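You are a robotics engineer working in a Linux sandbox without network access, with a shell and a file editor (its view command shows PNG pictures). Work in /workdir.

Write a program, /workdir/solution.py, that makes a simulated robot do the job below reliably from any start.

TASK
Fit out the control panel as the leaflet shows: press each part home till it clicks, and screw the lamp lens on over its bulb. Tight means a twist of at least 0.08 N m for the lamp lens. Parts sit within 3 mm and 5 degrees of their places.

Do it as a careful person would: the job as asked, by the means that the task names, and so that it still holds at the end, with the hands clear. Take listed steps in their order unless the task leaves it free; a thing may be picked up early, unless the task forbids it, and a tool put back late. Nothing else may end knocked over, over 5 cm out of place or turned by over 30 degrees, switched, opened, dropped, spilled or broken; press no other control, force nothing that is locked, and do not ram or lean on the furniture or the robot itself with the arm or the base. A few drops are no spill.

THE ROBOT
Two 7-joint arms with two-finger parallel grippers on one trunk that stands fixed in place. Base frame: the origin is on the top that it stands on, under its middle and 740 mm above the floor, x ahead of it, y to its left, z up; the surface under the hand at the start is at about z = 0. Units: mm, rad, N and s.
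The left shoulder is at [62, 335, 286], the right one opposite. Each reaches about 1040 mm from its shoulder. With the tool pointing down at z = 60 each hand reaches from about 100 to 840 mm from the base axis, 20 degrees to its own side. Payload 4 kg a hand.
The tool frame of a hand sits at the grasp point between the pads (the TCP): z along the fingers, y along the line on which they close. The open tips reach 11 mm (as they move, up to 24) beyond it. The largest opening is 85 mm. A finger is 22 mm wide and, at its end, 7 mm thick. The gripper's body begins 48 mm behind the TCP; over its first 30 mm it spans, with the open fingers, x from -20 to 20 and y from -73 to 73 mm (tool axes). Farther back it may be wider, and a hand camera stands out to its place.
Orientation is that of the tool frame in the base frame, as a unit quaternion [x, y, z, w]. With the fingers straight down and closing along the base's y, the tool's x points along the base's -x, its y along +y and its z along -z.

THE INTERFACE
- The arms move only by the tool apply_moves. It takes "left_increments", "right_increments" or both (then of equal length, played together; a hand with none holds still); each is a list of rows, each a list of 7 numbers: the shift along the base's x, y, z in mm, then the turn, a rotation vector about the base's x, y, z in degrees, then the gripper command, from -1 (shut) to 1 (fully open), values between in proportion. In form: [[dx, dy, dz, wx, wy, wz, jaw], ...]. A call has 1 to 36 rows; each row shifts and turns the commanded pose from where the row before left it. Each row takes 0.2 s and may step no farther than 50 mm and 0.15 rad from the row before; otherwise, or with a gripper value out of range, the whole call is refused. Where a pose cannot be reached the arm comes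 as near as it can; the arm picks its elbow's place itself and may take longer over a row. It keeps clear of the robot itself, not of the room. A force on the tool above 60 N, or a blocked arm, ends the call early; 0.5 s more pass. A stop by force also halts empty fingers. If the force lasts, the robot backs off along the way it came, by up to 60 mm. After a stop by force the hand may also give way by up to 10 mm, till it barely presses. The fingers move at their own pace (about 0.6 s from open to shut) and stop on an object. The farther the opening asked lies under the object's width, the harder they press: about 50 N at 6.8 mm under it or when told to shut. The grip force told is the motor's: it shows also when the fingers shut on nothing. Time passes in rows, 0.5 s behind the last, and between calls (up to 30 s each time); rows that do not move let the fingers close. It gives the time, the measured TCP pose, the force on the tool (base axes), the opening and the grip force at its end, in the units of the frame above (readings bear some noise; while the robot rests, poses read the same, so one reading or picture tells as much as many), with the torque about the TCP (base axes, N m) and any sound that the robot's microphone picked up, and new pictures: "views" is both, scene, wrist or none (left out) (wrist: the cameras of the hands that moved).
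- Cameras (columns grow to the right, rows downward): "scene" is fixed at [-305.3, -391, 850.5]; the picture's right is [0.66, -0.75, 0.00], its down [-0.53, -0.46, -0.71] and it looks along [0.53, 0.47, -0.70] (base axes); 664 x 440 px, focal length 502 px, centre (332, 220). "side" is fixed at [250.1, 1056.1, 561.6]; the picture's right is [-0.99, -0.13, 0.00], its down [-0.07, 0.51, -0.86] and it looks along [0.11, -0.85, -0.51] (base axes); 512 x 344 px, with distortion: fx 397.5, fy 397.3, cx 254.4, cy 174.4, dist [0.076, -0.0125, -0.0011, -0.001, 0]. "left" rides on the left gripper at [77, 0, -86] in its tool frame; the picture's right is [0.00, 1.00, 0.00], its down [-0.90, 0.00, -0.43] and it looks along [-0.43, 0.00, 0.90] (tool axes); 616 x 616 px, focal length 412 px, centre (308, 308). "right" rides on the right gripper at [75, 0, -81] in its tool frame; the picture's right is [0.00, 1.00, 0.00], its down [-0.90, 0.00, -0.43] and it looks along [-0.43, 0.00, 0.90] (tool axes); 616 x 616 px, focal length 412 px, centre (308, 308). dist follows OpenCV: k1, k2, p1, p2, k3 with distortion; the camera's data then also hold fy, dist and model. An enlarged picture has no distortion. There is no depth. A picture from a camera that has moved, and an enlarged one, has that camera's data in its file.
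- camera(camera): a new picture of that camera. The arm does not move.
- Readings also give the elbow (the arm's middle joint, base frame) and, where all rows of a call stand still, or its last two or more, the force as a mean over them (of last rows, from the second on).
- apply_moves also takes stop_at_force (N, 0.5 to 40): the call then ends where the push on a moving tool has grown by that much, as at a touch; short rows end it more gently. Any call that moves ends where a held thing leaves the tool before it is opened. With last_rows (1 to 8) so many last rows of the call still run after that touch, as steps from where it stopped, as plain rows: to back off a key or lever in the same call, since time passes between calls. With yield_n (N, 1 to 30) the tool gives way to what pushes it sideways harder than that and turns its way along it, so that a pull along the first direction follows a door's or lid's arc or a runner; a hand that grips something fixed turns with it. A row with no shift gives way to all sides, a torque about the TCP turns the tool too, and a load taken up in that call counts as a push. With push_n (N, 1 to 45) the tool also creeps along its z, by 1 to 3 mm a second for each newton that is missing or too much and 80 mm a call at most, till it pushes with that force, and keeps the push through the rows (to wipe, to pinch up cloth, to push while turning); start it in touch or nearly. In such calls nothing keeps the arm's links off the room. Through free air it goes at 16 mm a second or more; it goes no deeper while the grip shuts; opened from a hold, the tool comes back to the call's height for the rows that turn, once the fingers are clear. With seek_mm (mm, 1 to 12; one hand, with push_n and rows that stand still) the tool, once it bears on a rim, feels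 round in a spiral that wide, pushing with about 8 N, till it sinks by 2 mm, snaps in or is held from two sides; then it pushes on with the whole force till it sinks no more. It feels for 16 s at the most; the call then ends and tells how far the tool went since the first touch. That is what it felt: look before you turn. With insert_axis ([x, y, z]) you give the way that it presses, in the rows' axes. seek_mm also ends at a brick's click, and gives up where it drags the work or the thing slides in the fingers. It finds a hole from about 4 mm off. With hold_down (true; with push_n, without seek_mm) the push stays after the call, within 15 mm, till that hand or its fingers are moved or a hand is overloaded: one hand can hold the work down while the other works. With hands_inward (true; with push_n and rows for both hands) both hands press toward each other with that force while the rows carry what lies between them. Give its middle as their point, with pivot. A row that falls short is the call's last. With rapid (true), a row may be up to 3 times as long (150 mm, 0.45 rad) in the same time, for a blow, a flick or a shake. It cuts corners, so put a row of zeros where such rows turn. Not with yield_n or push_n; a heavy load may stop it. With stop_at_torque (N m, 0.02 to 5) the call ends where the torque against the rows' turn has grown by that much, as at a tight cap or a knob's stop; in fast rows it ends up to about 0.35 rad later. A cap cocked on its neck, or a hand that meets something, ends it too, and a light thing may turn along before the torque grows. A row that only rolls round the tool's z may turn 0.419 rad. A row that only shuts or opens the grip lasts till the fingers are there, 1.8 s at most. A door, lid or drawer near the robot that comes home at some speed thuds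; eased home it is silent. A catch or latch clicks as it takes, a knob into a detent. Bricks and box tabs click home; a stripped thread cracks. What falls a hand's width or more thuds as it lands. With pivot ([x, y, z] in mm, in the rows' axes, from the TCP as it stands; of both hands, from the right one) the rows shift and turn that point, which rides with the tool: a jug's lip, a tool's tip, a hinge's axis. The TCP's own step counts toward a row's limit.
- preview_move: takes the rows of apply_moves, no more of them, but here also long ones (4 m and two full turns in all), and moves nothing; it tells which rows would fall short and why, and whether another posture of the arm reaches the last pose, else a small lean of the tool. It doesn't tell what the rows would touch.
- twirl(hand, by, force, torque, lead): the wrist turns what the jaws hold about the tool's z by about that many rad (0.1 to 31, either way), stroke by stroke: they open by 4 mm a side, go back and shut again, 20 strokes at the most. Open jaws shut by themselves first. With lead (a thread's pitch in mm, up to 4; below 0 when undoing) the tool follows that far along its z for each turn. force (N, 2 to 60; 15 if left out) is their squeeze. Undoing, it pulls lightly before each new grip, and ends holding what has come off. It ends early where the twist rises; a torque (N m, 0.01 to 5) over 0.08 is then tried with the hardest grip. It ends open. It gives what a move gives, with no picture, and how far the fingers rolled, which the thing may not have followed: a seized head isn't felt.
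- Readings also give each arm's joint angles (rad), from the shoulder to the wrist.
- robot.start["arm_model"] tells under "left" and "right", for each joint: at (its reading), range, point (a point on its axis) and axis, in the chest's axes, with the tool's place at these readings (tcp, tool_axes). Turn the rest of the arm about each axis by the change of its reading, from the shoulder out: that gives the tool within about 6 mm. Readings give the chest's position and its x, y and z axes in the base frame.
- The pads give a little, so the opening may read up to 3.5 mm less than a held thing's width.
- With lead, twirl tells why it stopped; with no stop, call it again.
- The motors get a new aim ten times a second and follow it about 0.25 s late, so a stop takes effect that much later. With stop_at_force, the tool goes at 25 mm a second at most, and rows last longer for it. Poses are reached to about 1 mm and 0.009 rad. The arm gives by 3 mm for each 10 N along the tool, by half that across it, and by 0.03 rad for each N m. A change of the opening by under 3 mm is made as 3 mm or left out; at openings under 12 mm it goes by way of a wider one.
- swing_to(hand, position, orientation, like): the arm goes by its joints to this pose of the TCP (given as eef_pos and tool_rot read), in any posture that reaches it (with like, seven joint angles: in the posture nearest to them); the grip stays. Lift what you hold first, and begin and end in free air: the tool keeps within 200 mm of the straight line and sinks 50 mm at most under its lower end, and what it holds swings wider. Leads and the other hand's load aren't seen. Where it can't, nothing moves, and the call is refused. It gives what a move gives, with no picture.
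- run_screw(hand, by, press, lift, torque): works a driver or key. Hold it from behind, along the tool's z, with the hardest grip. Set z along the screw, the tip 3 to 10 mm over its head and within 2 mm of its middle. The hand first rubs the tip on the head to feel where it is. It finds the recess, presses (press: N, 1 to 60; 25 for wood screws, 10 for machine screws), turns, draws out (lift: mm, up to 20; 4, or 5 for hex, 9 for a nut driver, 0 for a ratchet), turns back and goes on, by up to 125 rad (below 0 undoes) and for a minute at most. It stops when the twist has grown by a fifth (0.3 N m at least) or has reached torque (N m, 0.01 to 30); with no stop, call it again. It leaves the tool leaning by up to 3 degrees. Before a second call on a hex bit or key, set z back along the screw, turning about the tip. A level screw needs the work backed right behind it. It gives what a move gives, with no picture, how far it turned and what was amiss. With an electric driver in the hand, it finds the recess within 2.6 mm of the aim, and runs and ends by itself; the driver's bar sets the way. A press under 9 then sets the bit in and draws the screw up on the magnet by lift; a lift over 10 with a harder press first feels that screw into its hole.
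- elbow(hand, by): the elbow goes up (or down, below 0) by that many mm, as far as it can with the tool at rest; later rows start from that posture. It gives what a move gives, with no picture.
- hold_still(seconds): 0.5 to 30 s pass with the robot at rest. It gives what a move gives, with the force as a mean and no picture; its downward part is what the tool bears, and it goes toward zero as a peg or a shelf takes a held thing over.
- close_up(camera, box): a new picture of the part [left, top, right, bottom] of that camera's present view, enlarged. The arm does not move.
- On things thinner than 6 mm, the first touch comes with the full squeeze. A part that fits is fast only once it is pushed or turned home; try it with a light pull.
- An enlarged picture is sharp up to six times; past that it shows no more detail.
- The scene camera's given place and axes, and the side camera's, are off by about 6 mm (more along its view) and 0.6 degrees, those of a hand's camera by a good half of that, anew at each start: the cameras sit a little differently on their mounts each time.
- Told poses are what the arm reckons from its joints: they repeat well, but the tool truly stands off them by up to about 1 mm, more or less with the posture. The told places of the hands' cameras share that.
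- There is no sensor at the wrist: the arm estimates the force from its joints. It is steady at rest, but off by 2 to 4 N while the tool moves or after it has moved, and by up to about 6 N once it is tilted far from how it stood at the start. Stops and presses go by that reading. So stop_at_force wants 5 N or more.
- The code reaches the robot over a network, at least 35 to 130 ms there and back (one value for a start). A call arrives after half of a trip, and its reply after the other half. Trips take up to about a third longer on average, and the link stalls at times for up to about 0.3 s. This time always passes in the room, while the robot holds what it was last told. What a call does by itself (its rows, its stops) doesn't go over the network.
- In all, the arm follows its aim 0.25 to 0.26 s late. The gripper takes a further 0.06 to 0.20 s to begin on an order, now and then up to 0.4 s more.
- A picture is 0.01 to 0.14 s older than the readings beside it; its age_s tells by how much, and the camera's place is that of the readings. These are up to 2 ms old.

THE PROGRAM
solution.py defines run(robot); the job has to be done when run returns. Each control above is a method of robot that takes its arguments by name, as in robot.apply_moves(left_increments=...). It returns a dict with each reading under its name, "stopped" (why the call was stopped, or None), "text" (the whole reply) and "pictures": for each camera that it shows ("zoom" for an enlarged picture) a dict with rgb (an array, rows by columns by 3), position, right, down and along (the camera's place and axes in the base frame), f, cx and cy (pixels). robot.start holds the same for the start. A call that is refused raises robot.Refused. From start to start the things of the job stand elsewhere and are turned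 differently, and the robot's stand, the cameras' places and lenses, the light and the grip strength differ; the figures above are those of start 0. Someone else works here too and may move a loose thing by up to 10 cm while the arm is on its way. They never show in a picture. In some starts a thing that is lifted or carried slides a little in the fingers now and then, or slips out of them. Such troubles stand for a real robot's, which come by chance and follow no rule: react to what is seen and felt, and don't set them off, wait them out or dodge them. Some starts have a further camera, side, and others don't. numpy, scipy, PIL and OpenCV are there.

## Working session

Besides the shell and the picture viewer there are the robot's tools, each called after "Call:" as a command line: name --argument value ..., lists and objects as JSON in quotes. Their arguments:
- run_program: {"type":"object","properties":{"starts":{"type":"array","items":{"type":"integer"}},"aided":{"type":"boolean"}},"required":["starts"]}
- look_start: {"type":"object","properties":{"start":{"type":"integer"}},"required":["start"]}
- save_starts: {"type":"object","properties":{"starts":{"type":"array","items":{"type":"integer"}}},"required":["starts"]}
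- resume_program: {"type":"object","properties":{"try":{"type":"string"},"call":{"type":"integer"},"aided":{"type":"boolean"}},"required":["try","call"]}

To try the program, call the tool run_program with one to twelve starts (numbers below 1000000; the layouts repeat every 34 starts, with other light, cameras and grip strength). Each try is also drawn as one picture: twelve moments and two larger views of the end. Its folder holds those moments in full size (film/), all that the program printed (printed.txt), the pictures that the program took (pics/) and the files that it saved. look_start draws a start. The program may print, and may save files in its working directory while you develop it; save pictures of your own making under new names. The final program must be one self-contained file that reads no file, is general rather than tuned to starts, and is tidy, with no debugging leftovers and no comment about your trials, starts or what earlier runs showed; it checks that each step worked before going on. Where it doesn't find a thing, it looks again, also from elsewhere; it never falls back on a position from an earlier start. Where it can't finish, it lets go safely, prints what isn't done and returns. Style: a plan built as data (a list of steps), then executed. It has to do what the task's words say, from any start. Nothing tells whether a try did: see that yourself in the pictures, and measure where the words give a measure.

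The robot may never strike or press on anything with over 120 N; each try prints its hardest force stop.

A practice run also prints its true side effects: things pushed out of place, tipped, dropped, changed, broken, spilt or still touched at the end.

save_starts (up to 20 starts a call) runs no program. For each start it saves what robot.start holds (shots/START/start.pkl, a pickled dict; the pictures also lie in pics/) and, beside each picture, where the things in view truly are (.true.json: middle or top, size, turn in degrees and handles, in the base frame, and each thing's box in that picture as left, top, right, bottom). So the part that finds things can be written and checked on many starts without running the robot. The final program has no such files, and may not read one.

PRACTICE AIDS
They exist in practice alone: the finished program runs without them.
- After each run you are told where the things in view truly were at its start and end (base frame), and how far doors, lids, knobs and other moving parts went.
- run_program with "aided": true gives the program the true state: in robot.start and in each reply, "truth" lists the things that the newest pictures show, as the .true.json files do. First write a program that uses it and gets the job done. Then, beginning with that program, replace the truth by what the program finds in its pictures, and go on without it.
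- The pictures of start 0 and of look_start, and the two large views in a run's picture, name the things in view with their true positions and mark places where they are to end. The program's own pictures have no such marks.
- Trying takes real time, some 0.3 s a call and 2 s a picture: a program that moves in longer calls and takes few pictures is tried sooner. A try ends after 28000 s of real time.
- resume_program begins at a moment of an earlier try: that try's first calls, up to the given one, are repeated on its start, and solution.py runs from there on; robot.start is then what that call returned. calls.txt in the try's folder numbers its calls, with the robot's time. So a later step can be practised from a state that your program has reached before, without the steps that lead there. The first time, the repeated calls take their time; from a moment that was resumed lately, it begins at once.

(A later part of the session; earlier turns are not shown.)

```bash
cd /workdir && cat src/50_vision.py
```

```text
ALBEDO = {"wood": 0.0, "grey": 0.48, "white": 0.75, "pine": 0.4}
BEARINGS = 8
EDGE_WORTH = 5.0
WOBBLE = np.array([0.3, 0.3, 0.3, 0.0006, 0.0006, 0.0006])
MOUNT_SPREAD = np.array([5, 5, 10, 0.01, 0.01, 0.01])


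def spread_of(mm, degrees):
    return np.r_[np.broadcast_to(mm, 3), np.radians(np.broadcast_to(degrees, 3))]


def screens(blocks):
    """Blocks as (solids, pose) pairs, for what only hides things."""
    return [([Solid((CORNERS[:, None] * b[12:15] + b[15] * FACINGS).reshape(-1, 3), None)],
             pose(b[3:12].reshape(3, 3).T, b[:3])) for b in blocks]


class Camera:
    """A pinhole camera and a picture of it."""

    def __init__(self, T, f, centre, rgb):
        self.pose, self.f, self.centre, self.rgb = T, f, centre, rgb
        self.size = np.array(rgb.shape[1::-1])

    @property
    def eye(self):
        return self.pose[:3, 3]

    def project(self, points):
        local = (points - self.eye) @ self.pose[:3, :3]
        return local[..., :2] / np.maximum(local[..., 2:], 1) * self.f + self.centre, local[..., 2]

    def rays(self, pixels):
        return np.concatenate([(pixels - self.centre) / self.f, np.ones((*pixels.shape[:-1], 1))], -1) @ self.pose[:3, :3].T


class View(Camera):
    """A picture at the resolution for searching, and what the known things lead one to expect in its pixels."""

    def __init__(self, picture, hand, distance):
        axes = np.column_stack([picture[name] for name in ("right", "down", "along")])
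        self.told = pose(Rotation.from_matrix(axes).as_matrix(), picture["position"])
        rgb, centre = np.ascontiguousarray(picture["rgb"][..., :3]), np.array([picture["cx"], picture["cy"]])
        self.sharp = Camera(self.told, picture["f"], centre - 0.5, rgb)
        shrink = max(1, round(0.5 * picture["f"] / distance))
        rgb = cv2.resize(rgb, None, fx=1 / shrink, fy=1 / shrink, interpolation=cv2.INTER_AREA)
        super().__init__(self.told, picture["f"] / shrink, centre / shrink - 0.5, rgb)
        self.hand, self.scale, self.cast, self.robot, self.open_light = hand, self.f / distance, np.zeros(2), [], True
        self.edges = self.edge_maps()

    def mounted(self, mount):
        self.pose = self.sharp.pose = self.told @ mount
        return self

    def lookup(self, points):
        """The pixel of each point, and whether the point shows there."""
        pixels, depth = self.project(points)
        u, v = np.moveaxis(np.clip(pixels + 0.5, 0, self.size - 1).astype(int), -1, 0)
        inside = ((pixels >= 0) & (pixels <= self.size - 1)).all(-1) & (depth > 20)
        return (v, u), inside & (depth < self.depth[v, u] + 2.5)

    def edge_maps(self):
        """Per bearing of an edge's normal, how near each pixel lies to such an edge, less what is usual around it."""
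        image = cv2.GaussianBlur(cv2.log(self.rgb.astype(np.float32) + 30), (0, 0), 0.8)
        dx, dy = (cv2.Sobel(image, -1, *order, scale=1 / 8) for order in ((1, 0), (0, 1)))
        xx, yy, xy = (dx * dx).mean(2), (dy * dy).mean(2), (dx * dy).mean(2)
        angle, slope = 0.5 * np.arctan2(2 * xy, xx - yy), 1000 * np.sqrt(xx + yy)
        found = cv2.Canny(*((slope * wave(angle)).astype(np.int16) for wave in (np.cos, np.sin)), 22, 45, L2gradient=True)
        maps, window = [], 2 * int(12 * self.scale) + 1
        for k in range(BEARINGS):
            apart = (found == 0) | (np.cos(2 * angle - 2 * math.pi * k / BEARINGS) < 0.75)
            distance = cv2.distanceTransform(apart.astype(np.uint8), cv2.DIST_L2, 3)
            near = 1 / (1 + np.minimum(distance / max(1.2, 0.9 * self.scale), 50) ** 2)
            maps.append((100 * (near - cv2.blur(near, (window, window)) - 0.15)).astype(np.int8))
        return np.array(maps)

    def expect(self, things):
        """Work out depth and material in each pixel from (solids, pose) pairs."""
        self.depth = np.full(self.size[::-1], 3000, np.float32)
        self.label = np.full(self.size[::-1], UNKNOWN, np.uint8)
        for solids, T in things + self.robot:
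            self.draw(solids, T)
        a, b, light = self.tones()
        light = light - self.lighting(a, b, light)
        blown = np.clip((self.rgb.min(2) - np.float32(238)) / 14, 0, 1)
        self.tone = tone_index(a * (1 - blown), b * (1 - blown), light + blown * np.maximum(0.95 - light, 0))
        return self.explain()

    def draw(self, solids, T):
        eye = apply(inverse(T), self.eye)
        for solid in solids:
            pixels, depth = self.project(apply(T, solid.corners))
            left, top = np.clip(pixels.min(0), 0, self.size).astype(int)
            right, bottom = np.clip(pixels.max(0) + 2, 0, self.size).astype(int)
            if depth.max() < 20 or right - left < 2 or bottom - top < 2:
                continue
            columns, rows = (right - left + 1) // 2, (bottom - top + 1) // 2
            grid = np.stack(np.meshgrid(left - 0.5 + (np.arange(columns) + 0.5) * (right - left) / columns,
                                        top - 0.5 + (np.arange(rows) + 0.5) * (bottom - top) / rows), -1)
            depth = solid.entry(eye, self.rays(grid).reshape(-1, 3) @ T[:3, :3]).reshape(rows, columns)
            depth = cv2.resize(depth.astype(np.float32), (right - left, bottom - top), interpolation=cv2.INTER_NEAREST_EXACT)
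            nearer = depth < self.depth[top:bottom, left:right] + 0.3
            self.depth[top:bottom, left:right][nearer] = depth[nearer]
            self.label[top:bottom, left:right][nearer] = MATERIALS.index(solid.material) if solid.material else UNKNOWN

    def tones(self):
        """Two ratios between the colours, and the brightness, all as logarithms."""
        red, green, blue = cv2.split(cv2.log(cv2.GaussianBlur(self.rgb.astype(np.float32), (0, 0), 0.6) + 12))
        return red - green - np.float32(self.cast[0]), green - blue - np.float32(self.cast[1]), (red + green + blue) / 3

    def lighting(self, a, b, light):
        """How bright the bench's wood would be around each pixel."""
        usual = np.array([(*COLOURS[name][:2], ALBEDO.get(name, np.nan)) for name in MATERIALS] + [(0, 0, np.nan)], np.float32)
        miss = np.dstack([a, b, light])[::6, ::6] - usual[self.label[::6, ::6]]
        level = miss[..., 2]
        known = np.isfinite(level) & (np.hypot(miss[..., 0], miss[..., 1]) < 0.15)
        if known.mean() < 0.08:
            return np.float32(np.median(light) - 0.2)
        field = np.full_like(level, np.median(level[known]))
        level = np.where(known, level, field)
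        for tolerance, blur in ((0.3, 22 * self.scale), (0.15, 14 * self.scale), (0.1, 8 * self.scale)):
            weight = known / (1 + ((level - field) / tolerance) ** 2) ** 2 + np.float32(1e-3)
            field = cv2.GaussianBlur(weight * level, (0, 0), blur) / cv2.GaussianBlur(weight, (0, 0), blur)
        return cv2.resize(field, tuple(map(int, self.size)))

    def explain(self):
        """How well each pixel suits what is expected there or just beside it, as a logarithm."""
        usual = np.zeros(self.label.shape, np.float32)
        for k in np.flatnonzero(np.bincount(self.label.ravel())):
            near = cv2.dilate((self.label == k).astype(np.uint8), np.ones((5, 5), np.uint8)) > 0
            suits = SUITS[k, 3 if k == 0 else -1].take(self.tone[near]) if k < UNKNOWN else 0.8
            usual[near] = np.maximum(usual[near], suits)
        self.usual = np.log(usual + np.float32(0.2))
        return self

    def reach(self, x, y, z):
        """For points in the camera's axes: their pixels' flat indices, and whether they show."""
        scale = np.float32(self.f) / np.maximum(z, 20)
        u, v = x * scale + np.float32(self.centre[0] + 0.5), y * scale + np.float32(self.centre[1] + 0.5)
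        inside = (u >= 0) & (u < self.size[0]) & (v >= 0) & (v < self.size[1]) & (z > 20)
        index = (v.astype(np.int32) * int(self.size[0]) + u.astype(np.int32)) * inside
        return index, inside & (z < self.depth.take(index) + 2.5)


def evidence(model, poses, view):
    """For each pose: the evidence of colours, that of edges, and the area of the model that shows."""
    results = []
    for batch in np.array_split(poses.astype(np.float32), 1 + len(poses) // 300):
        local = inverse(view.pose).astype(np.float32) @ batch
        R, t = local[:, :3, :3], local[:, :3, 3]
        toward = unit(-np.einsum("nji,nj->ni", R, t) - model.middle).astype(np.float32)
        side = (toward @ model.DIRECTIONS.T).argmax(1)
        index, shown = view.reach(*(R[:, i] @ model.points.T + t[:, i, None] for i in range(3)))
        weight = np.maximum(toward @ model.normals.T, 0) * model.shown[side] * shown
        rise = batch[:, 2, :3] @ model.normals.T
        shade = sum((rise > slope).astype(np.int32) for slope in SLOPES) if view.open_light else len(SHADES) - 1
        gain = FAVOUR.take((model.materials * len(SHADES) + shade) * FAVOUR.shape[2] + view.tone.take(index))
        colours = (weight * (gain - view.usual.take(index))).sum(1)
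        x, y, z = (R @ model.edges[side].swapaxes(1, 2) + t[..., None]).swapaxes(0, 1)
        dx, dy, dz = (R @ model.tangents[side].swapaxes(1, 2)).swapaxes(0, 1)
        index, shown = view.reach(x, y, z)
        bearing = (np.arctan2(x * dz - dx * z, dy * z - y * dz) * (BEARINGS / math.pi) + BEARINGS + 0.5).astype(np.int32)
        edges = (view.edges.take(bearing % BEARINGS * view.depth.size + index) * model.lengths[side] * shown).sum(1)
        results.append([colours, edges * EDGE_WORTH / 100, weight.sum(1)])
    return np.hstack(results)


def judge(model, poses, views):
    """The evidence for each pose, less charges for sinking into the bench and for an unlikely attitude."""
    sunk = np.maximum(-1.5 - (poses[:, 2, :3] @ model.points.T).min(1) - poses[:, 2, 3], 0) * (model.radius < 60)
    colours, edges, area = sum(evidence(model, poses, view) for view in views)
    return colours + edges - area * (0.1 * sunk + 0.15 * model.upright * np.minimum(4 * (1 - poses[:, 2, 2]), 1))


def climb(model, poses, views, spread, rounds=8, tries=24, axes=None, keep=1.0):
    """Improve each pose by ever smaller random steps; gives the poses, best first, and their scores."""
    rng, axes = np.random.default_rng(2), np.eye(3) if axes is None else axes
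    poses = np.array(poses).reshape(-1, 4, 4)
    for k in range(rounds):
        steps = rng.normal(0, 1, (len(poses), tries, 6)) * spread * 0.75 ** k * rng.uniform(0.2, 1, (len(poses), tries, 1))
        steps[:, 0] = 0
        turns = Rotation.from_rotvec(steps[..., 3:].reshape(-1, 3) @ axes.T).as_matrix()
        trial = poses.repeat(tries, 0)
        middles = trial[:, :3, :3] @ model.middle + trial[:, :3, 3] + steps[..., :3].reshape(-1, 3) @ axes.T
        turns = turns @ trial[:, :3, :3]
        trial = poses_of(turns, middles - turns @ model.middle)
        scores = judge(model, trial, views).reshape(-1, tries)
        order = np.argsort(-scores.max(1))[:math.ceil(keep * len(poses))]
        poses, scores = trial.reshape(-1, tries, 4, 4)[order, scores.argmax(1)[order]], scores.max(1)[order]
    return poses, scores


def outline(model, T, view):
    """Points on the model's visible edges, and the edges' normals in the sharp picture."""
    camera, solids = view.sharp, []
    for solid in model.solids:
        pixels, depth = camera.project(apply(T, solid.corners))
        if depth.min() > 20 and (pixels.max(0) > 0).all() and (pixels.min(0) < camera.size).all():
            solids.append(solid)
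    if not solids:
        return np.empty((0, 3)), np.empty((0, 2))
    local = inverse(T) @ view.pose
    points, tangents, lengths = contour(solids, local[:3, 3], local[:3, 2], 300 if model.radius < 60 else 2400)
    pixels, depth = camera.project(apply(T, points))
    normals = unit(camera.project(apply(T, points + 0.1 * tangents))[0] - pixels)[:, ::-1] * [1, -1]
    keep = (lengths > 0) & ((pixels > 5) & (pixels < camera.size - 6)).all(1)
    for side in (-2, 2):
        u, v = np.clip((pixels + 0.5) * view.f / camera.f + side * normals, 0, view.size - 1).astype(int).T
        keep &= depth < view.depth[v, u] + 5
    return points[keep], normals[keep]


def find_edges(model, T, view, reach):
    """Edge points of the model, the planes through the camera in which the picture has them, and their contrast."""
    points, normals = outline(model, T, view)
    if not len(points):
        return points, points, np.empty(0)
    camera = view.sharp
    pixels, depth = camera.project(apply(T, points))
    reach = float(np.clip(reach * camera.f / np.median(depth), 1.5, 40))
    offsets = np.arange(-math.ceil(reach) - 2, math.ceil(reach) + 2.1, 0.5)
    image, profile = cv2.GaussianBlur(camera.rgb.astype(np.float32), (0, 0), 0.7), 0
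    for along in (-1.5, 0, 1.5):
        line = ((pixels + along * normals[:, ::-1] * [1, -1])[:, None] + offsets[:, None] * normals[:, None]).astype(np.float32)
        profile = profile + cv2.remap(image, line[..., 0], line[..., 1], cv2.INTER_LINEAR, borderMode=cv2.BORDER_REPLICATE) / 3
    slope = np.linalg.norm(profile[:, 4:] - profile[:, :-4], axis=2)
    before, here, after, offsets = slope[:, :-2], slope[:, 1:-1], slope[:, 2:], offsets[3:-3]
    merit = ((here >= before) & (here > after)) * np.minimum(here, 40) * np.exp(-0.5 * (offsets / (0.6 * reach)) ** 2)
    best = np.arange(len(points)), merit.argmax(1)
    offset = offsets[best[1]] + 0.25 * (before - after)[best] / np.minimum((before - 2 * here + after)[best], -1e-6)
    planes = unit(np.column_stack([camera.f * normals, -(normals * (pixels - camera.centre)).sum(1) - offset]))
    return points, planes, np.where(merit[best] > 0, here[best], 0)


def adjust(found, views, start, axes, spread, tolerances, state=None, mounts=False):
    """Least squares for a step of the thing about the axes, a wobble of each view and a step of each camera mount."""
    count = len(views)
    prior = np.r_[spread, np.tile(WOBBLE, count), np.tile(MOUNT_SPREAD * (1 if mounts else 1e-4), 2)] ** -2.0
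    state = np.zeros(len(prior)) if state is None else state
    for tolerance in tolerances:
        centred = axes @ nudge(state)
        T = centred @ inverse(axes) @ start
        normal, pull = np.diag(prior), prior * state
        for k, (view, (points, planes, contrast)) in enumerate(zip(views, found)):
            own, mount = np.arange(6) + 6 * (k + 1), np.arange(6) + 6 * (count + 1 + (view.hand == "right"))
            camera = view.pose @ nudge(state[own] + state[mount])
            local = apply(inverse(camera) @ T, points)
            miss = (planes * local).sum(1)
            facing = planes @ camera[:3, :3].T @ axes[:3, :3]
            lever = (apply(T, points) - centred[:3, 3]) @ axes[:3, :3]
            by_camera = -np.hstack([planes, np.cross(local, planes)])
            J = np.hstack([facing, np.cross(lever, facing), by_camera, by_camera])
            scale = np.maximum(tolerance, 0.45 * local[:, 2] / view.sharp.f)
            weight = 0.15 * np.clip(contrast / 12 - 0.3, 0, 1) / scale ** 2 / (1 + (miss / scale) ** 2) ** 2
            columns = np.r_[np.arange(6), own, mount]
            normal[np.ix_(columns, columns)] += J.T @ (J * weight[:, None])
            pull[columns] += J.T @ (weight * miss)
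        state = state - np.linalg.solve(normal, pull)
    return axes @ nudge(state) @ inverse(axes) @ start, state


def fit(model, start, views, reaches, spread, axes=None):
    """The pose at which the model's edges lie on the pictures' edges, and the share of them that does."""
    axes = pose(None, apply(start, model.middle)) if axes is None else axes
    T, state = start, np.zeros(6 * len(views) + 18)
    for reach in reaches:
        seen = [view.pose @ inverse(view.pose @ nudge(state[6 * k + 6:6 * k + 12])) @ T for k, view in enumerate(views)]
        found = [find_edges(model, S, view, reach) for S, view in zip(seen, views)]
        T, state = adjust(found, views, start, axes, spread, reach * np.array([0.8, 0.5, 0.3, 0.3]), state)
    shares = []
    for k, (view, (points, planes, contrast)) in enumerate(zip(views, found)):
        local = apply(inverse(view.pose @ nudge(state[6 * k + 6:6 * k + 12])) @ T, points)
        close = np.abs((planes * local).sum(1)) < np.maximum(0.35, 0.8 * local[:, 2] / view.sharp.f)
        shares += list(close * np.clip(contrast / 10 - 0.3, 0, 1))
    return T, sum(shares) / (len(shares) + 5)


ANY_TURN = Rotation.random(900, random_state=3).as_matrix()
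CUBE_TURNS = Rotation.create_group("O").as_matrix()
LYING_TURNS = np.array([turn(Z, yaw) @ R for yaw in range(0, 90, 10) for R in CUBE_TURNS])


def centred(model, turns, middles):
    return poses_of(turns, middles - turns @ model.middle)


def best_poses(model, poses, views, count):
    return poses[np.argsort(-judge(model, poses, views))[:count]]


def sharpen(model, poses, views, reaches=(2, 1.5, 1, 0.6)):
    """Fit the edges from several poses; gives the best fit and the share of its edges that show."""
    fits = [fit(model, T, views, reaches, spread_of(3, 8)) for T in poses]
    scores = judge(model, np.array([T for T, _ in fits]), views)
    return fits[np.argmax(scores + len(views) * model.radius ** 2 * np.array([share for _, share in fits]))]


def locate(model, middle, views, guesses=()):
    """The pose of a part that lies about at this place in any attitude, and the share of its edges that show."""
    lying = centred(model, LYING_TURNS, middle)
    lying[:, 2, 3] = -(LYING_TURNS[:, 2] @ model.corners.T).min(1)
    seeds = [best_poses(model, centred(model, ANY_TURN, middle), views, 20), best_poses(model, lying, views, 20)]
    poses, _ = climb(model, np.vstack(seeds + [np.reshape(guesses, (-1, 4, 4))]), views, spread_of(5, 12), 8, 16, keep=0.75)
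    first, _ = fit(model, poses[0], views, (2, 1.5), spread_of(3, 8))
    turned = centred(model, first[:3, :3] @ CUBE_TURNS, apply(first, model.middle))
    poses, _ = climb(model, np.vstack([turned, poses]), views, spread_of(2.5, 8), 7, 16, keep=0.75)
    return sharpen(model, poses[:3], views)
```

```bash
cd /workdir && cat src/55_bench.py src/60_rig.py
```

```text
BENCH_LOW, BENCH_HIGH = np.array([-395.0, -648.0]), np.array([410.0, 648.0])
HERE = np.eye(4)


class Thing:
    def __init__(self, kind, model, T):
        self.kind, self.model, self.pose = kind, model, T
        self.seat = None

    @property
    def middle(self):
        return apply(self.pose, self.model.middle)

    @property
    def blocks(self):
        return placed(self.pose, self.model.blocks)


def grid_of(*ranges):
    return np.stack(np.meshgrid(*ranges, indexing="ij"), -1)


def flat_poses(xs, ys, yaws):
    grid = grid_of(xs, ys, np.radians(yaws)).reshape(-1, 3)
    return poses_of(Rotation.from_rotvec(grid * Z).as_matrix(), grid * [1, 1, 0])


class Bench:
    """What is known of the bench: the panel, the furniture around it and the parts."""

    def __init__(self):
        self.models = {kind: Model(solids, 120 if kind == "bulb" else 240, "button" in kind)
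                       for kind, solids in part_solids().items()}
        self.panel_model = Model(panel_solids(), 1000)
        self.panel, self.furniture, self.parts = None, [], []
        self.mounts = {hand: np.eye(4) for hand in HANDS}
        self.casts = {hand: np.zeros(2) for hand in HANDS}

    def things(self, without=()):
        return [thing for thing in [self.panel] + self.furniture + self.parts if thing and thing not in without]

    def scenery(self, without=()):
        if self.panel:
            top = [box("wood", *(BENCH_LOW + BENCH_HIGH) / 2, -30, (*(BENCH_HIGH - BENCH_LOW), 30))], self.panel.pose
        else:
            top = [box("wood", 330, 0, -30, (700, 1000, 30))], HERE
        return [top] + [(thing.model.solids, thing.pose) for thing in self.things(without)]

    def prepare(self, views, without=()):
        """Bring views up to date with the calibration and with what is known."""
        for view in views:
            view.cast = self.casts.get(view.hand, view.cast)
            view.mounted(self.mounts.get(view.hand, HERE)).expect(self.scenery(without))
        return views

    def balance(self, views, material):
        """Learn the colour cast of each camera from a material that fills much of its pictures."""
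        for hand in {view.hand for view in views}:
            own = [view for view in views if view.hand == hand]
            hues = np.vstack([np.dstack(view.tones()[:2])[view.label == MATERIALS.index(material)] for view in own])
            hues, cast = hues - COLOURS[material][:2], np.zeros(2)
            for tolerance in (0.18, 0.12, 0.1, 0.08):
                alike = hues[np.linalg.norm(hues - cast, axis=1) < tolerance]
                cast = np.median(alike, axis=0) if len(alike) > 2000 else cast
            self.casts[hand] = own[0].cast + cast

    def find_panel(self, views):
        self.balance(self.prepare(views), "wood")
        self.prepare(views)
        model, poses = self.panel_model, flat_poses(np.arange(200, 451, 14), np.arange(-400, 401, 14), (-12, 0, 12))
        poses, _ = climb(model, best_poses(model, poses, views, 12), views, spread_of((8, 8, 0), (0, 0, 5)), keep=0.7)
        if max(self.panel_in(view, poses[0])[1] for view in views) > 0.5:
            self.panel = Thing("panel", model, poses[0])
        return self.panel

    def panel_in(self, view, T):
        """The panel's pose as one view has it, and the share of its edges that show."""
        if evidence(self.panel_model, T[None], view)[2, 0] < 15000:
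            return T, 0
        poses, _ = climb(self.panel_model, [T] * 5, [view], spread_of((6, 6, 10), (0.3, 0.3, 1)), 11, 24, keep=0.8)
        return fit(self.panel_model, poses[0], [view], (3, 2, 1.5, 1), spread_of(10, 1))

    def calibrate(self, views):
        """Find the panel's exact pose together with the true places of the hands' cameras."""
        T, used, found = self.panel.pose, [], []
        for view in self.prepare(views, [self.panel]):
            seen, share = self.panel_in(view, T)
            if share > 0.5:
                used.append(view)
                found.append(find_edges(self.panel_model, seen, view, 1))
        for view in used:
            view.mounted(HERE)
        self.panel.pose, state = adjust(found, used, T, T, spread_of((30, 30, 1.5), (0.1, 0.1, 10)),
                                        (30, 10, 3, 1, 0.5, 0.3, 0.3), mounts=True)
        self.mounts = {"left": nudge(state[-12:-6]), "right": nudge(state[-6:])}
        self.balance(self.prepare(used), "grey")
        return used

    def find_furniture(self, views):
        """The leaflet behind the panel and the wooden holder on either side of it."""
        self.furniture = []
        self.prepare(views)
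        for kind, solids, xs, ys in (("leaflet", leaflet_solids(), (120, 260), (-160, 160)),
                                     ("holder", holder_solids(140), (-160, 120), (230, 450)),
                                     ("holder", holder_solids(124), (-120, 160), (-450, -230))):
            model = Model(solids, 500)
            poses = self.panel.pose @ flat_poses(np.arange(*xs, 12), np.arange(*ys, 12), (-16, -8, 0, 8, 16))
            near = self.best_views(views, model, self.panel.pose @ shift(np.mean(xs), np.mean(ys)), 5)
            poses, _ = climb(model, best_poses(model, poses, near, 24), near, spread_of((9, 9, 0), (0, 0, 4)), 10, keep=0.8)
            T, share = fit(model, poses[0], near, (3, 2, 1.5), spread_of((5, 5, 0.1), (0.05, 0.05, 3)))
            self.furniture.append(Thing(kind, model, T))
            self.furniture[-1].share = share

    @staticmethod
    def best_views(views, model, T, count):
        """The views that show most of a thing at this pose, with different directions preferred."""
        middle = apply(T, model.middle)
        ways = unit([view.eye - middle for view in views])
        points = apply(T, model.points[::4]) * [1, 1, 0] + Z * np.maximum(apply(T, model.points[::4])[:, 2:], 3)
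        shown = np.array([view.lookup(points)[1].mean() for view in views])
        merit = shown ** 3 * [view.f / np.linalg.norm(view.eye - middle) for view in views] * (shown > 0.25)
        chosen = []
        while len(chosen) < count and merit.max() > 0:
            chosen.append(views[merit.argmax()])
            way, merit[merit.argmax()] = ways[merit.argmax()], 0
            merit *= np.clip(np.linalg.norm(ways - way, axis=1) / 0.5, 0.3, 1)
        return chosen

    def blobs(self, kind, views, count):
        """Places where the views agree on the colour of this kind of part."""
        model, step = self.models[kind], 4.0
        grid = grid_of(*(np.arange(a, b, step) for a, b in zip(BENCH_LOW, BENCH_HIGH - 40)), model.size.min() * 0.7 + np.array([0, 13, 26]))
        grid = apply(self.panel.pose, grid)
        total, seen = np.zeros((2, *grid.shape[:-1]), np.float32)
        for view in views:
            gain = FAVOUR[MATERIALS.index(model.solids[0].material), 2:4].max(0).take(view.tone) - view.usual
            width = max(3, round(0.6 * np.median(model.size) * view.scale))
            pixel, shown = view.lookup(grid)
            total += shown * np.maximum(cv2.blur(np.maximum(gain, -0.6), (width, width)), -0.5)[pixel]
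            seen += shown
        mean = total / (seen + 0.7)
        level, mean, places = mean.argmax(2), mean.max(2), []
        while len(places) < count and mean.max() > 0.15:
            i, j = np.unravel_index(mean.argmax(), mean.shape)
            places.append(grid[i, j, level[i, j]])
            mean[np.linalg.norm(grid[:, :, 0, :2] - places[-1][:2], axis=2) < max(14, 0.75 * model.radius)] = 0
        return places

    @staticmethod
    def trust(model, T, share, views):
        """How well the views bear out a pose; parts that are truly there come to about 1."""
        colours, edges, area = sum(evidence(model, T[None], view) for view in views)[:, 0]
        return 0.5 * colours / (area + 100) + 0.8 * share

    def missing(self, kind):
        return len(SEATS[kind]) - sum(part.kind == kind for part in self.parts)

    def comb(self, kind, views, count):
        """Places in the panel and on the holders where the outline of this kind of part shows best."""
        model, seeds = self.models[kind], []
        for thing in [self.panel] + [thing for thing in self.furniture if thing.kind == "holder"]:
            step = 1.5 + model.radius / 10
            spots = grid_of(*(np.arange(a - 8, b + 8, step) for a, b in zip(thing.model.low[:2], thing.model.high[:2])), [0]).reshape(-1, 3)
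            for solid in thing.model.solids:
                spots[(np.abs(spots - solid.block[:3])[:, :2] < (solid.high - solid.low)[:2] / 2 + 2).all(1) & (spots[:, 2] < solid.high[2]), 2] = solid.high[2]
            spots = apply(thing.pose, spots + Z * model.size.min() / 2)
            for tile in np.array_split(spots, 1 + len(spots) // 1500):
                near = self.best_views(views, model, pose(None, tile.mean(0)), 3)
                turns = np.array([turn(Z, yaw) @ turn(Y, 90) for yaw in range(0, 360, 30)])
                if near:
                    poses = best_poses(model, centred(model, np.tile(turns, (len(tile), 1, 1)), tile.repeat(len(turns), 0)), near, 25)
                    poses, scores = climb(model, poses, near, spread_of(2.5, 12), 6, 16)
                    seeds += [(score / len(near), apply(T, model.middle)) for score, T in zip(scores, poses)]
        places = []
        for _, place in sorted(seeds, key=lambda seed: -seed[0]):
            if len(places) < count and all(np.linalg.norm(place - other) > model.radius for other in places):
                places.append(place)
        return places

    def plausible(self, part):
        """Whether a part rests on something without being inside it."""
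        others = self.things([part])
        hard = np.vstack([thing.blocks for thing in others if thing.kind not in ("leaflet", "holder")])
        lowest = apply(part.pose, part.model.corners)[:, 2].min()
        touch = clearance(part.blocks, np.vstack([thing.blocks for thing in others]), 10)[0]
        return clearance(part.blocks[:1], hard, 1)[0] > -4 and min(lowest, touch) < 5

    def find_parts(self, views):
        """Add the parts that the views show and that are not known yet; the plainest colours come last."""
        self.prepare(views)
        self.log = []
        plain = ("timer", "fuse", "black button", "bulb")
        for kinds, search, least in ((("relay", "red button", "lens", "link plug", "green button"), self.blobs, 0.65),
                                     (plain[:2], self.blobs, 0.7), (plain[2:], self.blobs, 0.85), (plain, self.comb, 0.6)):
            found = []
            for kind in filter(self.missing, kinds):
                model = self.models[kind]
                for place in search(kind, views, self.missing(kind) + 3):
                    near = self.best_views(views, model, pose(None, place - model.middle), 4)
                    if near:
                        T, share = locate(model, place, near)
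                        found.append((self.trust(model, T, share, near), Thing(kind, model, T)))
            self.log += found
            for trust, part in sorted(found, key=lambda entry: -entry[0]):
                if trust > least and self.missing(part.kind) and self.plausible(part):
                    part.trust = trust
                    self.parts.append(part)
                    for view in views:
                        view.draw(part.model.solids, part.pose)
            for view in views:
                view.explain()
HANDS = ("left", "right")
OTHER = {"left": "right", "right": "left"}
SIDE = {"left": 1, "right": -1}
DOWN = np.diag([-1.0, 1.0, -1.0])
OPEN = 85.0
ARM_MARGIN = 18.0
TRAVEL_MARGIN = 22.0


class Trouble(Exception):
    """A step did not go as planned."""


def between(start, end, step=40.0, twist=0.13):
    """Evenly spaced poses along a straight move, without its start."""
    way = end[:3, 3] - start[:3, 3]
    spin = Rotation.from_matrix(end[:3, :3] @ start[:3, :3].T).as_rotvec()
    count = max(1, math.ceil(max(np.linalg.norm(way) / step, np.linalg.norm(spin) / twist)))
    return [pose(Rotation.from_rotvec(spin * k / count).as_matrix() @ start[:3, :3], start[:3, 3] + way * k / count)
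            for k in range(1, count + 1)]


class Rig:
    """The robot's readings, and moves that keep clear of the room and of the other arm."""

    def __init__(self, robot, room):
        self.robot, self.room, self.reading = robot, room, robot.start
        chest = pose(np.array(robot.start["chest axes"]).T, robot.start["chest position"])
        self.arms = {hand: Arm(robot.start["arm_model"][hand], chest) for hand in HANDS}
        self.columns = np.array([rod(arm.shoulder * [1, 1, 0], arm.shoulder * [1, 1, 0.7], 48) for arm in self.arms.values()]
                                + [block(arm.shoulder - 15 * Z, (116, 124, 150), 56) for arm in self.arms.values()])
        self.jaw = {hand: OPEN for hand in HANDS}
        self.load = {hand: np.empty((0, 16)) for hand in HANDS}
        self.rng = np.random.default_rng(0)

    def call(self, control, **arguments):
        try:
            self.reading = getattr(self.robot, control)(**arguments)
        except self.robot.Refused as refusal:
            raise Trouble(f"{control} was refused: {refusal}") from None
        return self.reading

    def tool(self, hand):
        return pose(Rotation.from_quat(self.reading[hand + "_tool_rot"]).as_matrix(), self.reading[hand + "_eef_pos"])

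    def joints(self, hand):
        return np.array(self.reading[hand + "_joint angles"])

    def width(self, hand):
        return float(self.reading[hand + "_grip_width"])

    def force(self, hand):
        return np.array(self.reading[hand + "_force"])

    def links(self, hand, q):
        """Upper arm, forearm and wrist as blocks, and the tool poses, for a batch of postures."""
        points, _, tool = self.arms[hand].forward(q)
        shoulder, elbow, wrist, flange = (points[:, k] for k in (1, 3, 5, 6))
        upper = shoulder + 0.35 * (elbow - shoulder)
        return np.stack([rod(upper, elbow, 58), rod(elbow, wrist, 50), rod(wrist, flange + 30 * unit(wrist - flange), 47)], 1), tool

    def hand_blocks(self, hand):
        return np.vstack([gripper_blocks(np.clip(self.width(hand), 0, OPEN)), self.load[hand]])

    def body(self, hand, q):
        links, tool = self.links(hand, q)
        return np.concatenate([links, placed(tool, self.hand_blocks(hand))], 1)

    def fixed(self, hand=None):
        """What stands in a hand's way; without a hand, everything but the arms."""
        blocks = [self.room(), TRUNK, self.columns]
        if hand:
            blocks.append(self.body(OTHER[hand], self.joints(OTHER[hand]))[0])
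        return np.vstack(blocks)

    def link_room(self, hand, q, fixed):
        links, tool = self.links(hand, q)
        folded = pair_gaps(links[:, 0], rod(tool[:, :3, 3], tool[:, :3, 3] - 130 * tool[:, :3, 2], 65))
        return np.minimum(clearance(links, fixed, ARM_MARGIN + 1), folded)

    def follow(self, hand, q, chain, fixed, slack=0.09):
        """The postures in which straight moves through the chain can be made from its first pose."""
        arm, first, poses = self.arms[hand], q, [chain[0]]
        for end in chain[1:]:
            poses += between(poses[-1], end, 25.0, 0.2)
        for k, target in enumerate(poses):
            if not len(q):
                break
            q, good = arm.settle(q, target, 2 if k else 0)
            good &= (arm.slack(q) > slack) & (self.link_room(hand, q, fixed) > ARM_MARGIN)
            q, first = q[good], first[good]
        return first

    def effort(self, hand, q, start=None):
        """The cost of swinging to these postures, with tight joints and a low elbow charged."""
        arm = self.arms[hand]
        change = np.abs(q - (self.joints(hand) if start is None else start))
        elbow = arm.forward(q)[0][:, 3]
        return (change.max(1) + 0.15 * change.sum(1) + 5 * np.maximum(0.35 - arm.slack(q), 0)
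                + 0.15 * (np.abs(q[:, 2]) + np.abs(q[:, 4]))
                + np.maximum(480 - elbow[:, 2], 0) / 100 + np.maximum(-40 - elbow[:, 0], 0) / 100)

    def posture_for(self, hand, chain, fixed, start=None):
        """The cheapest posture for a chain of straight moves with its cost, or None."""
        q = self.follow(hand, self.arms[hand].postures(chain[0], 0.12), chain, fixed)
        if not len(q):
            return None
        cost = self.effort(hand, q, start)
        return cost.min(), q[cost.argmin()]

    def path_clear(self, hand, path, fixed):
        """Whether a path keeps its margin; near ends that lie closer than that, a little less."""
        body = self.body(hand, path)
        room = np.minimum(clearance(body, fixed, TRAVEL_MARGIN + 1), self.link_room(hand, path, fixed[:0]) + 5)
        run = np.r_[0, np.cumsum(np.linalg.norm(np.diff(body[..., :3], axis=0), axis=2).max(1))]
        need = np.minimum(room[0] - 1.5 + 0.08 * run, room[-1] - 1.5 + 0.08 * (run[-1] - run))
        return bool((room >= np.minimum(need, TRAVEL_MARGIN)).all()) and room[-1] > 0

    @staticmethod
    def swing_path(start, end):
        return np.linspace(start, end, 2 + int(np.abs(end - start).max() / 0.04))

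    def route(self, hand, goal, fixed):
        """Postures that lead to the goal by clear swings, or None."""
        arm, start = self.arms[hand], self.joints(hand)
        if self.path_clear(hand, self.swing_path(start, goal), fixed):
            return [goal]
        share = np.r_[np.zeros(4), np.ones(4), self.rng.uniform(0, 1, 150)][:, None]
        stops = start + share * (goal - start)
        stops[8:] += self.rng.normal(0, 0.45, (150, 7))
        lifted = arm.forward(stops)[2]
        lifted[:8, :3, 3] += np.tile([[0, 0, 70], [0, 0, 150], [70, 0, 100], [-70, 0, 100]], (2, 1))
        lifted[8:, 2, 3] = np.maximum(lifted[8:, 2, 3], 250)
        stops, good = arm.settle(stops, lifted, 6)
        stops = stops[good & (arm.slack(stops) > 0.12)]
        if len(stops):
            stops = stops[clearance(self.body(hand, stops), fixed, 40) > TRAVEL_MARGIN + 5][:70]
        nodes = np.vstack([start, goal, stops])
        cost = np.abs(nodes[:, None] - nodes).max(2) + 0.3
        cost[0, 1] = cost[1, 0] = np.inf
        checked = set()
        for _ in range(250):
            length, before = dijkstra(cost, indices=0, return_predecessors=True)
            if not np.isfinite(length[1]):
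                break
            chain = [1]
            while chain[0]:
                chain.insert(0, before[chain[0]])
            for a, b in zip(chain, chain[1:]):
                if (a, b) not in checked and not self.path_clear(hand, self.swing_path(nodes[a], nodes[b]), fixed):
                    cost[a, b] = cost[b, a] = np.inf
                    break
                checked.add((a, b))
            else:
                return list(nodes[chain[1:]])
        return None

    def swing(self, hand, goal):
        """Swing by the joints, in pieces that stay near a straight line."""
        start = self.joints(hand)
        tool = self.arms[hand].forward(self.swing_path(start, goal))[2]
        places = tool[:, :3, 3]
        stray = np.linalg.norm(places - np.linspace(places[0], places[-1], len(places)), axis=1).max()
        if stray > 150 or places[:, 2].min() < min(places[0, 2], places[-1, 2]) - 30:
            self.swing(hand, (start + goal) / 2)
            return self.swing(hand, goal)
        reading = self.call("swing_to", hand=hand, position=places[-1].tolist(), like=goal.tolist(),
                            orientation=Rotation.from_matrix(tool[-1, :3, :3]).as_quat().tolist())
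        if reading["stopped"]:
            raise Trouble(f"the {hand} arm was stopped: {reading['stopped']}")
        return reading

    def straight_posture(self, hand, chain, fixed):
        """The posture in which a straight move to the chain's first pose would end, if all goes well."""
        arm, path = self.arms[hand], [self.joints(hand)]
        for target in between(self.tool(hand), chain[0], 20.0, 0.1):
            q, good = arm.settle(path[-1], target, 2)
            if not good[0] or arm.slack(q[0]) < min(0.12, arm.slack(path[0])) or np.abs(q[0] - path[-1]).max() > 0.22:
                return None
            path.append(q[0])
        end = path[-1][None]
        if len(self.follow(hand, end, chain, fixed)) and self.path_clear(hand, np.array(path), fixed):
            return end
        return None

    def visit(self, hand, chain, make_way=True):
        """Go to the chain's first pose in a posture that allows straight moves through the rest."""
        for attempt in range(3):
            fixed = self.fixed(hand)
            best = self.posture_for(hand, chain, fixed)
            if best and clearance(placed(chain[0], self.hand_blocks(hand)), self.body(OTHER[hand], self.joints(OTHER[hand]))[0], 9) > 8:
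                end = self.straight_posture(hand, chain, fixed)
                if end is not None and self.effort(hand, end, end[0])[0] < self.effort(hand, best[1][None], best[1])[0] + 0.6:
                    self.glide(hand, chain[0])
                else:
                    for stop in self.route(hand, best[1], fixed) or []:
                        self.swing(hand, stop)
                miss = step_of(inverse(chain[0]) @ self.tool(hand))
                if np.linalg.norm(miss[:3]) < 5 and np.linalg.norm(miss[3:]) < 0.04:
                    return
            if make_way and attempt < 2:
                self.park(OTHER[hand], self.fixed(), chain, attempt)
        raise Trouble(f"the {hand} hand finds no way to {np.round(chain[0][:3, 3])}")

    def park(self, hand, fixed, chain=(), attempt=0):
        """Put a hand aside, away from the other one and from where that one has to go."""
        busy = [self.body(OTHER[hand], self.joints(OTHER[hand]))[0]]
        need = self.posture_for(OTHER[hand], chain, fixed) if len(chain) else None
        if need:
            busy += [self.body(OTHER[hand], need[1])[0], placed(np.array(chain), self.hand_blocks(OTHER[hand])).reshape(-1, 16)]
        places = ((330, 560, 340), (130, 720, 380), (420, 380, 420), (-120, 640, 420))
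        options = []
        for rank, (x, y, z) in enumerate(places):
            for yaw in range(0, 360, 90):
                target = pose(turn(Z, yaw) @ DOWN, (x, SIDE[hand] * y, z))
                best = self.posture_for(hand, [target], fixed)
                if best:
                    room = clearance(self.body(hand, best[1]), np.vstack(busy), 150)[0]
                    options.append((best[0] + rank * (0.5 - attempt) - room / 25, target))
        for _, target in sorted(options, key=lambda option: option[0])[:3]:
            try:
                return self.visit(hand, [target], make_way=False)
            except Trouble:
                continue
        return None

    def rows(self, hand, poses):
        rows, last = [], self.tool(hand)
        for target in poses:
            spin = Rotation.from_matrix(target[:3, :3] @ last[:3, :3].T).as_rotvec(degrees=True)
            jaw = np.clip(self.jaw[hand] / 42.6 - 1, -1, 1) if self.jaw[hand] < OPEN else 1.0
            rows.append([*map(float, target[:3, 3] - last[:3, 3]), *map(float, spin), float(jaw)])
            last = target
        return rows

    def glide(self, hand, target, step=40.0, **options):
        """A straight move; gives the reason if it was stopped."""
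        poses = between(self.tool(hand), target, step)
        for k in range(0, len(poses), 36):
            reading = self.call("apply_moves", **{hand + "_increments": self.rows(hand, poses[k:k + 36])}, **options)
            if reading["stopped"]:
                return reading["stopped"]
        return None

    def set_jaw(self, hand, opening, rows=1):
        self.jaw[hand] = float(np.clip(opening, 0, OPEN))
        self.call("apply_moves", **{hand + "_increments": self.rows(hand, [self.tool(hand)] * rows)})
        return self.width(hand)
```

```bash
cd /workdir && cat lib.py sv.py t_find.py fake.py tab.py; cat solution.py | tail -50; ls runs runs/009 | head -40; cat shots/0/pics/000_scene.true.json | head -c 2500
```

```text
import glob,pickle,time,sys
for _f in sorted(glob.glob('/workdir/src/*.py')): exec(compile(open(_f).read(),_f,'exec'))
np.set_printoptions(legacy="1.25",precision=2,suppress=True,linewidth=200)
def overlay(view,items,scale=1,crop=None,size=None):
    im=cv2.resize(view.sharp.rgb,None,fx=scale,fy=scale,interpolation=cv2.INTER_CUBIC)
    for model,T in items:
        p,_=outline(model,T,view);uv=(view.sharp.project(apply(T,p))[0]+.5)*scale-.5
        for q in uv: cv2.circle(im,(int(q[0]*8),int(q[1]*8)),6,(255,0,255),-1,cv2.LINE_AA,3)
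    if crop is not None:
        uv,d=view.sharp.project(np.array(crop[0]));r=crop[1]*view.sharp.f/d*scale;c=(uv+.5)*scale
        im=cv2.resize(cv2.getRectSubPix(im,(int(2*r),int(2*r)),tuple(map(float,c))),(size,size),interpolation=cv2.INTER_AREA)
    elif size: im=cv2.resize(im,(size,size),interpolation=cv2.INTER_AREA)
    return im
def sheet(ims,cols,name='a'):
    ims=list(ims)
    while len(ims)%cols: ims.append(0*ims[0])
    cv2.imwrite(f'/workdir/pics/{name}.png',np.vstack([np.hstack(ims[k:k+cols]) for k in range(0,len(ims),cols)])[...,::-1])
import pickle,cv2,numpy as np,sys
def load(s):
    L=pickle.load(open(f'runs/009_start{s}/log.pkl','rb'))
    for l in L: l['rgb']=cv2.imdecode(l['rgb'],1)
    return L
if __name__=='__main__':
    L=load(sys.argv[1]);im=[cv2.resize(l['rgb'],(480,480),interpolation=cv2.INTER_AREA) for l in L]
    while len(im)<12: im.append(0*im[0])
    cv2.imwrite('pics/sv.png',np.vstack([np.hstack(im[k:k+4]) for k in (0,4,8)])[...,::-1])
exec(open('lib.py').read())
import sv,tab
NAME={'porcelain fuse':'fuse','link plug':'link plug','blue relay':'relay','brake timer':'timer','pilot bulb':'bulb','lamp lens':'lens','green button head':'green button','black button head':'black button','red button head':'red button'}
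def views_of(s):
    st=pickle.load(open(f'shots/{s}/start.pkl','rb'));rig=Rig(type('R',(),dict(start=st)),lambda:np.empty((0,16)));V=[]
    for l in sv.load(s):
        v=View(l,l['hand'],480);rig.reading=dict(st,**{h+'_grip_width':l['w'][h] for h in HANDS})
        v.robot=screens(np.vstack([TRUNK,rig.columns]+[rig.body(h,l['qs'][h])[0] for h in HANDS]));V.append(v)
    return V
def compare(B,s,V,ims):
    tr=[t for t in tab.things(s) if t['name'] in NAME]
    for p in B.parts:
        c=apply(p.pose,(p.model.low+p.model.high)/2);o=[t for t in tr if NAME[t['name']]==p.kind]
        t=min(o,key=lambda t:np.linalg.norm(c-t['centre'])) if o else None
        e=np.linalg.norm(c-t['centre']) if t else 999;dt=angle_between(p.pose[:3,2],Z)-t['tilt'] if t else 0
        if e>3.5 or abs(dt)>8 or p.trust<.9:
            print(f'   {p.kind} {c.round()} err {e:.1f} dtilt {dt:.0f} trust {p.trust:.2f}')
            near=B.best_views(V,p.model,p.pose,2);ims+=[overlay(v,[(p.model,p.pose)],4,(c,45),200) for v in near]
    print('   missing',{k:B.missing(k) for k in SEATS if B.missing(k)},'rejected',[(p.kind,round(t,2),p.middle.round()) for t,p in B.log if p not in B.parts and t>.5 and min(np.linalg.norm(p.middle-q.middle) for q in B.parts)>25])
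if __name__=='__main__':
  ims=[];t=time.time();B0=Bench();print(time.time()-t)
  for s in map(int,sys.argv[1:]):
    import copy;B=copy.copy(B0);B.parts=[];B.casts=dict(B.casts)
    t=[time.time()];V=views_of(s);t+=[time.time()];B.find_panel([V[0],V[6]]);t+=[time.time()];u=B.calibrate(V);t+=[time.time()];B.find_furniture(V);t+=[time.time()];B.find_parts(V);t+=[time.time()]
    print(s,B.panel.pose[:3,3],len(u),[(f.pose[:2,3].round(),round(np.degrees(step_of(f.pose)[5])),round(f.share,2)) for f in B.furniture],np.diff(t),flush=True)
    compare(B,s,V,ims)
    pickle.dump((B.panel.pose,B.mounts,B.casts,[(f.kind,f.pose) for f in B.furniture],[(p.kind,p.pose) for p in B.parts]),open(f'found_{s}.pkl','wb'))
  if ims: sheet(ims[:80],10,'f'+sys.argv[1])
"""Kinematic stand-in for the robot, for planner tests only."""
import pickle
class Fake:
    class Refused(Exception): pass
    def __init__(s,n):
        s.start=pickle.load(open(f'/workdir/shots/{n}/start.pkl','rb'));s.r=dict(s.start);s.calls=[]
        s.arms={h:Arm(s.start['arm_model'][h],shift(*s.start['chest position'])) for h in HANDS}
    def put(s,h,q,dt):
        T=s.arms[h].forward(q)[2][0];s.r=dict(s.r);s.r['clock']+=dt
        s.r[h+'_joint angles']=list(q);s.r[h+'_eef_pos']=list(T[:3,3]);s.r[h+'_tool_rot']=list(Rotation.from_matrix(T[:3,:3]).as_quat());return s.r
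    def swing_to(s,hand,position,orientation,like):
        s.calls.append('swing');return s.put(hand,np.array(like),.7+3.1*np.abs(np.array(like)-s.r[hand+'_joint angles']).max())
    def hold_still(s,seconds): return s.r
    def close_up(s,**k): return {'pictures':{'zoom':{}}}
    def apply_moves(s,**k):
        s.calls.append('move')
        for h in HANDS:
            if h+'_increments' in k:
                q=np.array(s.r[h+'_joint angles']);T=s.arms[h].forward(q)[2][0]
                for row in k[h+'_increments']:
                    T=pose(Rotation.from_rotvec(row[3:6],degrees=True).as_matrix()@T[:3,:3],T[:3,3]+row[:3]);q=s.arms[h].settle(q,T)[0][0]
                s.put(h,q,.6+.2*len(k[h+'_increments']));s.r[h+'_grip_width']=(row[6]+1)*42.6
        return s.r
import json,glob,pickle,sys
def things(s):
    out={}
    for f in glob.glob(f'shots/{s}/pics/*.true.json'):
        for t in json.load(open(f))['things']:
            out[(t['name'],tuple(t['centre']))]=t
    return list(out.values())
if __name__=='__main__':
  for s in list(range(36))+[68,69]:
    try: d=pickle.load(open(f'shots/{s}/start.pkl','rb'))
    except: continue
    T=things(s)
    print(s,len(T),list(d['pictures']),d['left_eef_pos'],d['right_eef_pos'],[round(x) for x in d['pictures']['scene']['position']])
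    print('   ',' '.join(f"{t['name'].split()[-1][:3] if 'button' not in t['name'] else t['name'][:3]}({t['centre'][0]:.0f},{t['centre'][1]:.0f},{t['centre'][2]:.0f}|{t['tilt']}{'' if t['name'] not in ('leaflet','fuse holder') else ' y%d'%t['yaw']})" for t in T))
                    options.append((best[0] + rank * (0.5 - attempt) - room / 25, target))
        for _, target in sorted(options, key=lambda option: option[0])[:3]:
            try:
                return self.visit(hand, [target], make_way=False)
            except Trouble:
                continue
        return None

    def rows(self, hand, poses):
        rows, last = [], self.tool(hand)
        for target in poses:
            spin = Rotation.from_matrix(target[:3, :3] @ last[:3, :3].T).as_rotvec(degrees=True)
            jaw = np.clip(self.jaw[hand] / 42.6 - 1, -1, 1) if self.jaw[hand] < OPEN else 1.0
            rows.append([*map(float, target[:3, 3] - last[:3, 3]), *map(float, spin), float(jaw)])
            last = target
        return rows

    def glide(self, hand, target, step=40.0, **options):
        """A straight move; gives the reason if it was stopped."""
        poses = between(self.tool(hand), target, step)
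        for k in range(0, len(poses), 36):
            reading = self.call("apply_moves", **{hand + "_increments": self.rows(hand, poses[k:k + 36])}, **options)
            if reading["stopped"]:
                return reading["stopped"]
        return None

    def set_jaw(self, hand, opening, rows=1):
        self.jaw[hand] = float(np.clip(opening, 0, OPEN))
        self.call("apply_moves", **{hand + "_increments": self.rows(hand, [self.tool(hand)] * rows)})
        return self.width(hand)
import pickle,time
np.set_printoptions(precision=2,suppress=True,linewidth=200)
MOUNT=pose(np.array([[0,1,0],[-.903,0,-.43],[-.43,0,.903]]).T,(77,0,-86))
def run(robot):
    room=np.array([block((350,0,-20),(1000,2400,160)),block((700,0,140),(520,1300,290)),block((900,0,500),(360,2400,1000))])
    rig=Rig(robot,lambda:room);LOG=[]
    def pic(h,box=(0,0,616,616)):
        rig.call('hold_still',seconds=.5)
        z=robot.close_up(camera=h,box=list(box))['pictures']['zoom'];LOG.append(dict(z,hand=h,tools={k:rig.tool(k) for k in HANDS},qs={k:rig.joints(k) for k in HANDS},w={k:rig.width(k) for k in HANDS}))
    for h in HANDS:
        s=SIDE[h]
        for x,y,yaw in [(310,110,s*90),(480,180,180),(215,150,180),(200,580,180),(470,560,180),(310,660,-s*90)]:
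            t=rig.reading['clock'];t0=time.time()
            try: rig.visit(h,[pose(turn(Z,yaw)@DOWN,(x,s*y,390))]);pic(h)
            except Trouble as e: print(e)
            print(h,x,y,yaw,rig.joints(h),round(rig.reading['clock']-t,1),round(time.time()-t0,1))
        rig.park(h,rig.fixed())
    for l in LOG:
        if 'rgb' in l: l['rgb']=cv2.imencode('.png',l['rgb'])[1]
    pickle.dump(LOG,open('log.pkl','wb'))
runs:
002_start1
004_start0
005_start0
006_start0
007_start0
008_start0
009_start0
009_start1
009_start12
009_start14
009_start16
009_start18
009_start24
009_start28
009_start5
009_start6
009_start7
009_start9
{"time_s": 0.0, "things": [{"name": "porcelain fuse", "centre": [413.0, 554.0, 12.0], "size": [24.0, 54.0, 39.0], "yaw": 123.0, "tilt": 100, "foot_top_z": [-3.0, 27.0], "box": [240, 137, 257, 154]}, {"name": "porcelain fuse", "centre": [343.0, 365.0, 12.0], "size": [24.0, 54.0, 39.0], "yaw": -103.0, "tilt": 100, "foot_top_z": [-3.0, 27.0], "box": [267, 178, 289, 196]}, {"name": "porcelain fuse", "centre": [103.0, 153.0, 12.0], "size": [24.0, 54.0, 39.0], "yaw": -21.0, "tilt": 100, "foot_top_z": [-3.0, 27.0], "box": [255, 273, 278, 298]}, {"name": "link plug", "centre": [453.0, 594.0, 7.0], "size": [38.0, 14.0, 28.0], "yaw": 174.0, "tilt": 90, "foot_top_z": [0.0, 14.0], "box": [242, 129, 257, 139]}, {"name": "link plug", "centre": [216.0, 383.0, 7.0], "size": [38.0, 14.0, 28.0], "yaw": -153.0, "tilt": 90, "foot_top_z": [0.0, 14.0], "box": [227, 202, 243, 218]}, {"name": "blue relay", "centre": [169.0, 120.0, 11.0], "size": [22.0, 28.0, 44.0], "yaw": -109.0, "tilt": 90, "foot_top_z": [0.0, 22.0], "box": [290, 266, 310, 288]}, {"name": "blue relay", "centre": [163.0, -100.0, 11.0], "size": [22.0, 28.0, 44.0], "yaw": 33.0, "tilt": 90, "foot_top_z": [0.0,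 22.0], "box": [370, 323, 386, 348]}, {"name": "blue relay", "centre": [140.0, 7.0, 11.0], "size": [22.0, 28.0, 44.0], "yaw": -145.0, "tilt": 90, "foot_top_z": [0.0, 22.0], "box": [321, 302, 336, 326]}, {"name": "brake timer", "centre": [461.0, 53.0, 29.0], "size": [44.0, 44.0, 59.0], "yaw": -4.0, "tilt": 60, "foot_top_z": [-5.0, 63.0], "box": [390, 198, 420, 228]}, {"name": "pilot bulb", "centre": [317.0, -9.0, 7.0], "size": [14.0, 14.0, 24.0], "yaw": -18.0, "tilt": 90, "foot_top_z": [0.0, 14.0], "box": [383, 264, 393, 272]}, {"name": "lamp lens", "centre": [494.0, 404.0, 15.0], "size": [29.0, 29.0, 35.0], "yaw": -157.0, "tilt": 90, "foot_top_z": [0.0, 29.0], "box": [301, 145, 314, 160]}, {"name": "green button head", "centre": [209.0, -39.0, 8.0], "size": [27.0, 27.0, 16.0], "yaw": 46.0, "tilt": 0, "foot_top_z": [0.0, 17.0], "box": [362, 298, 375, 313]}, {"name": "black button head", "centre": [111.0, -223.0, 8.0], "size": [27.0, 27.0, 16.0], "yaw": -9.0, "tilt": 0, "foot_top_z": [0.0, 17.0], "box": [407, 387, 423, 405]}, {"name": "red button head", "centre": [301.0, -313.0, 12.0], "size": [40.0, 40.0, 24.0], "yaw": -109.0, "tilt": 0, "foot_top_z": [0.0, 25.0]}, {"name": "fuse holder", "centre": [285.0, 490.0, 9.0], "size": [160.0, 140.0, 18.0], "yaw": -90.0, "tilt": 0, "foot_top_z": [0.0, 18.0], "box": [202,ls: cannot access 'runs/009': No such file or directory
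```

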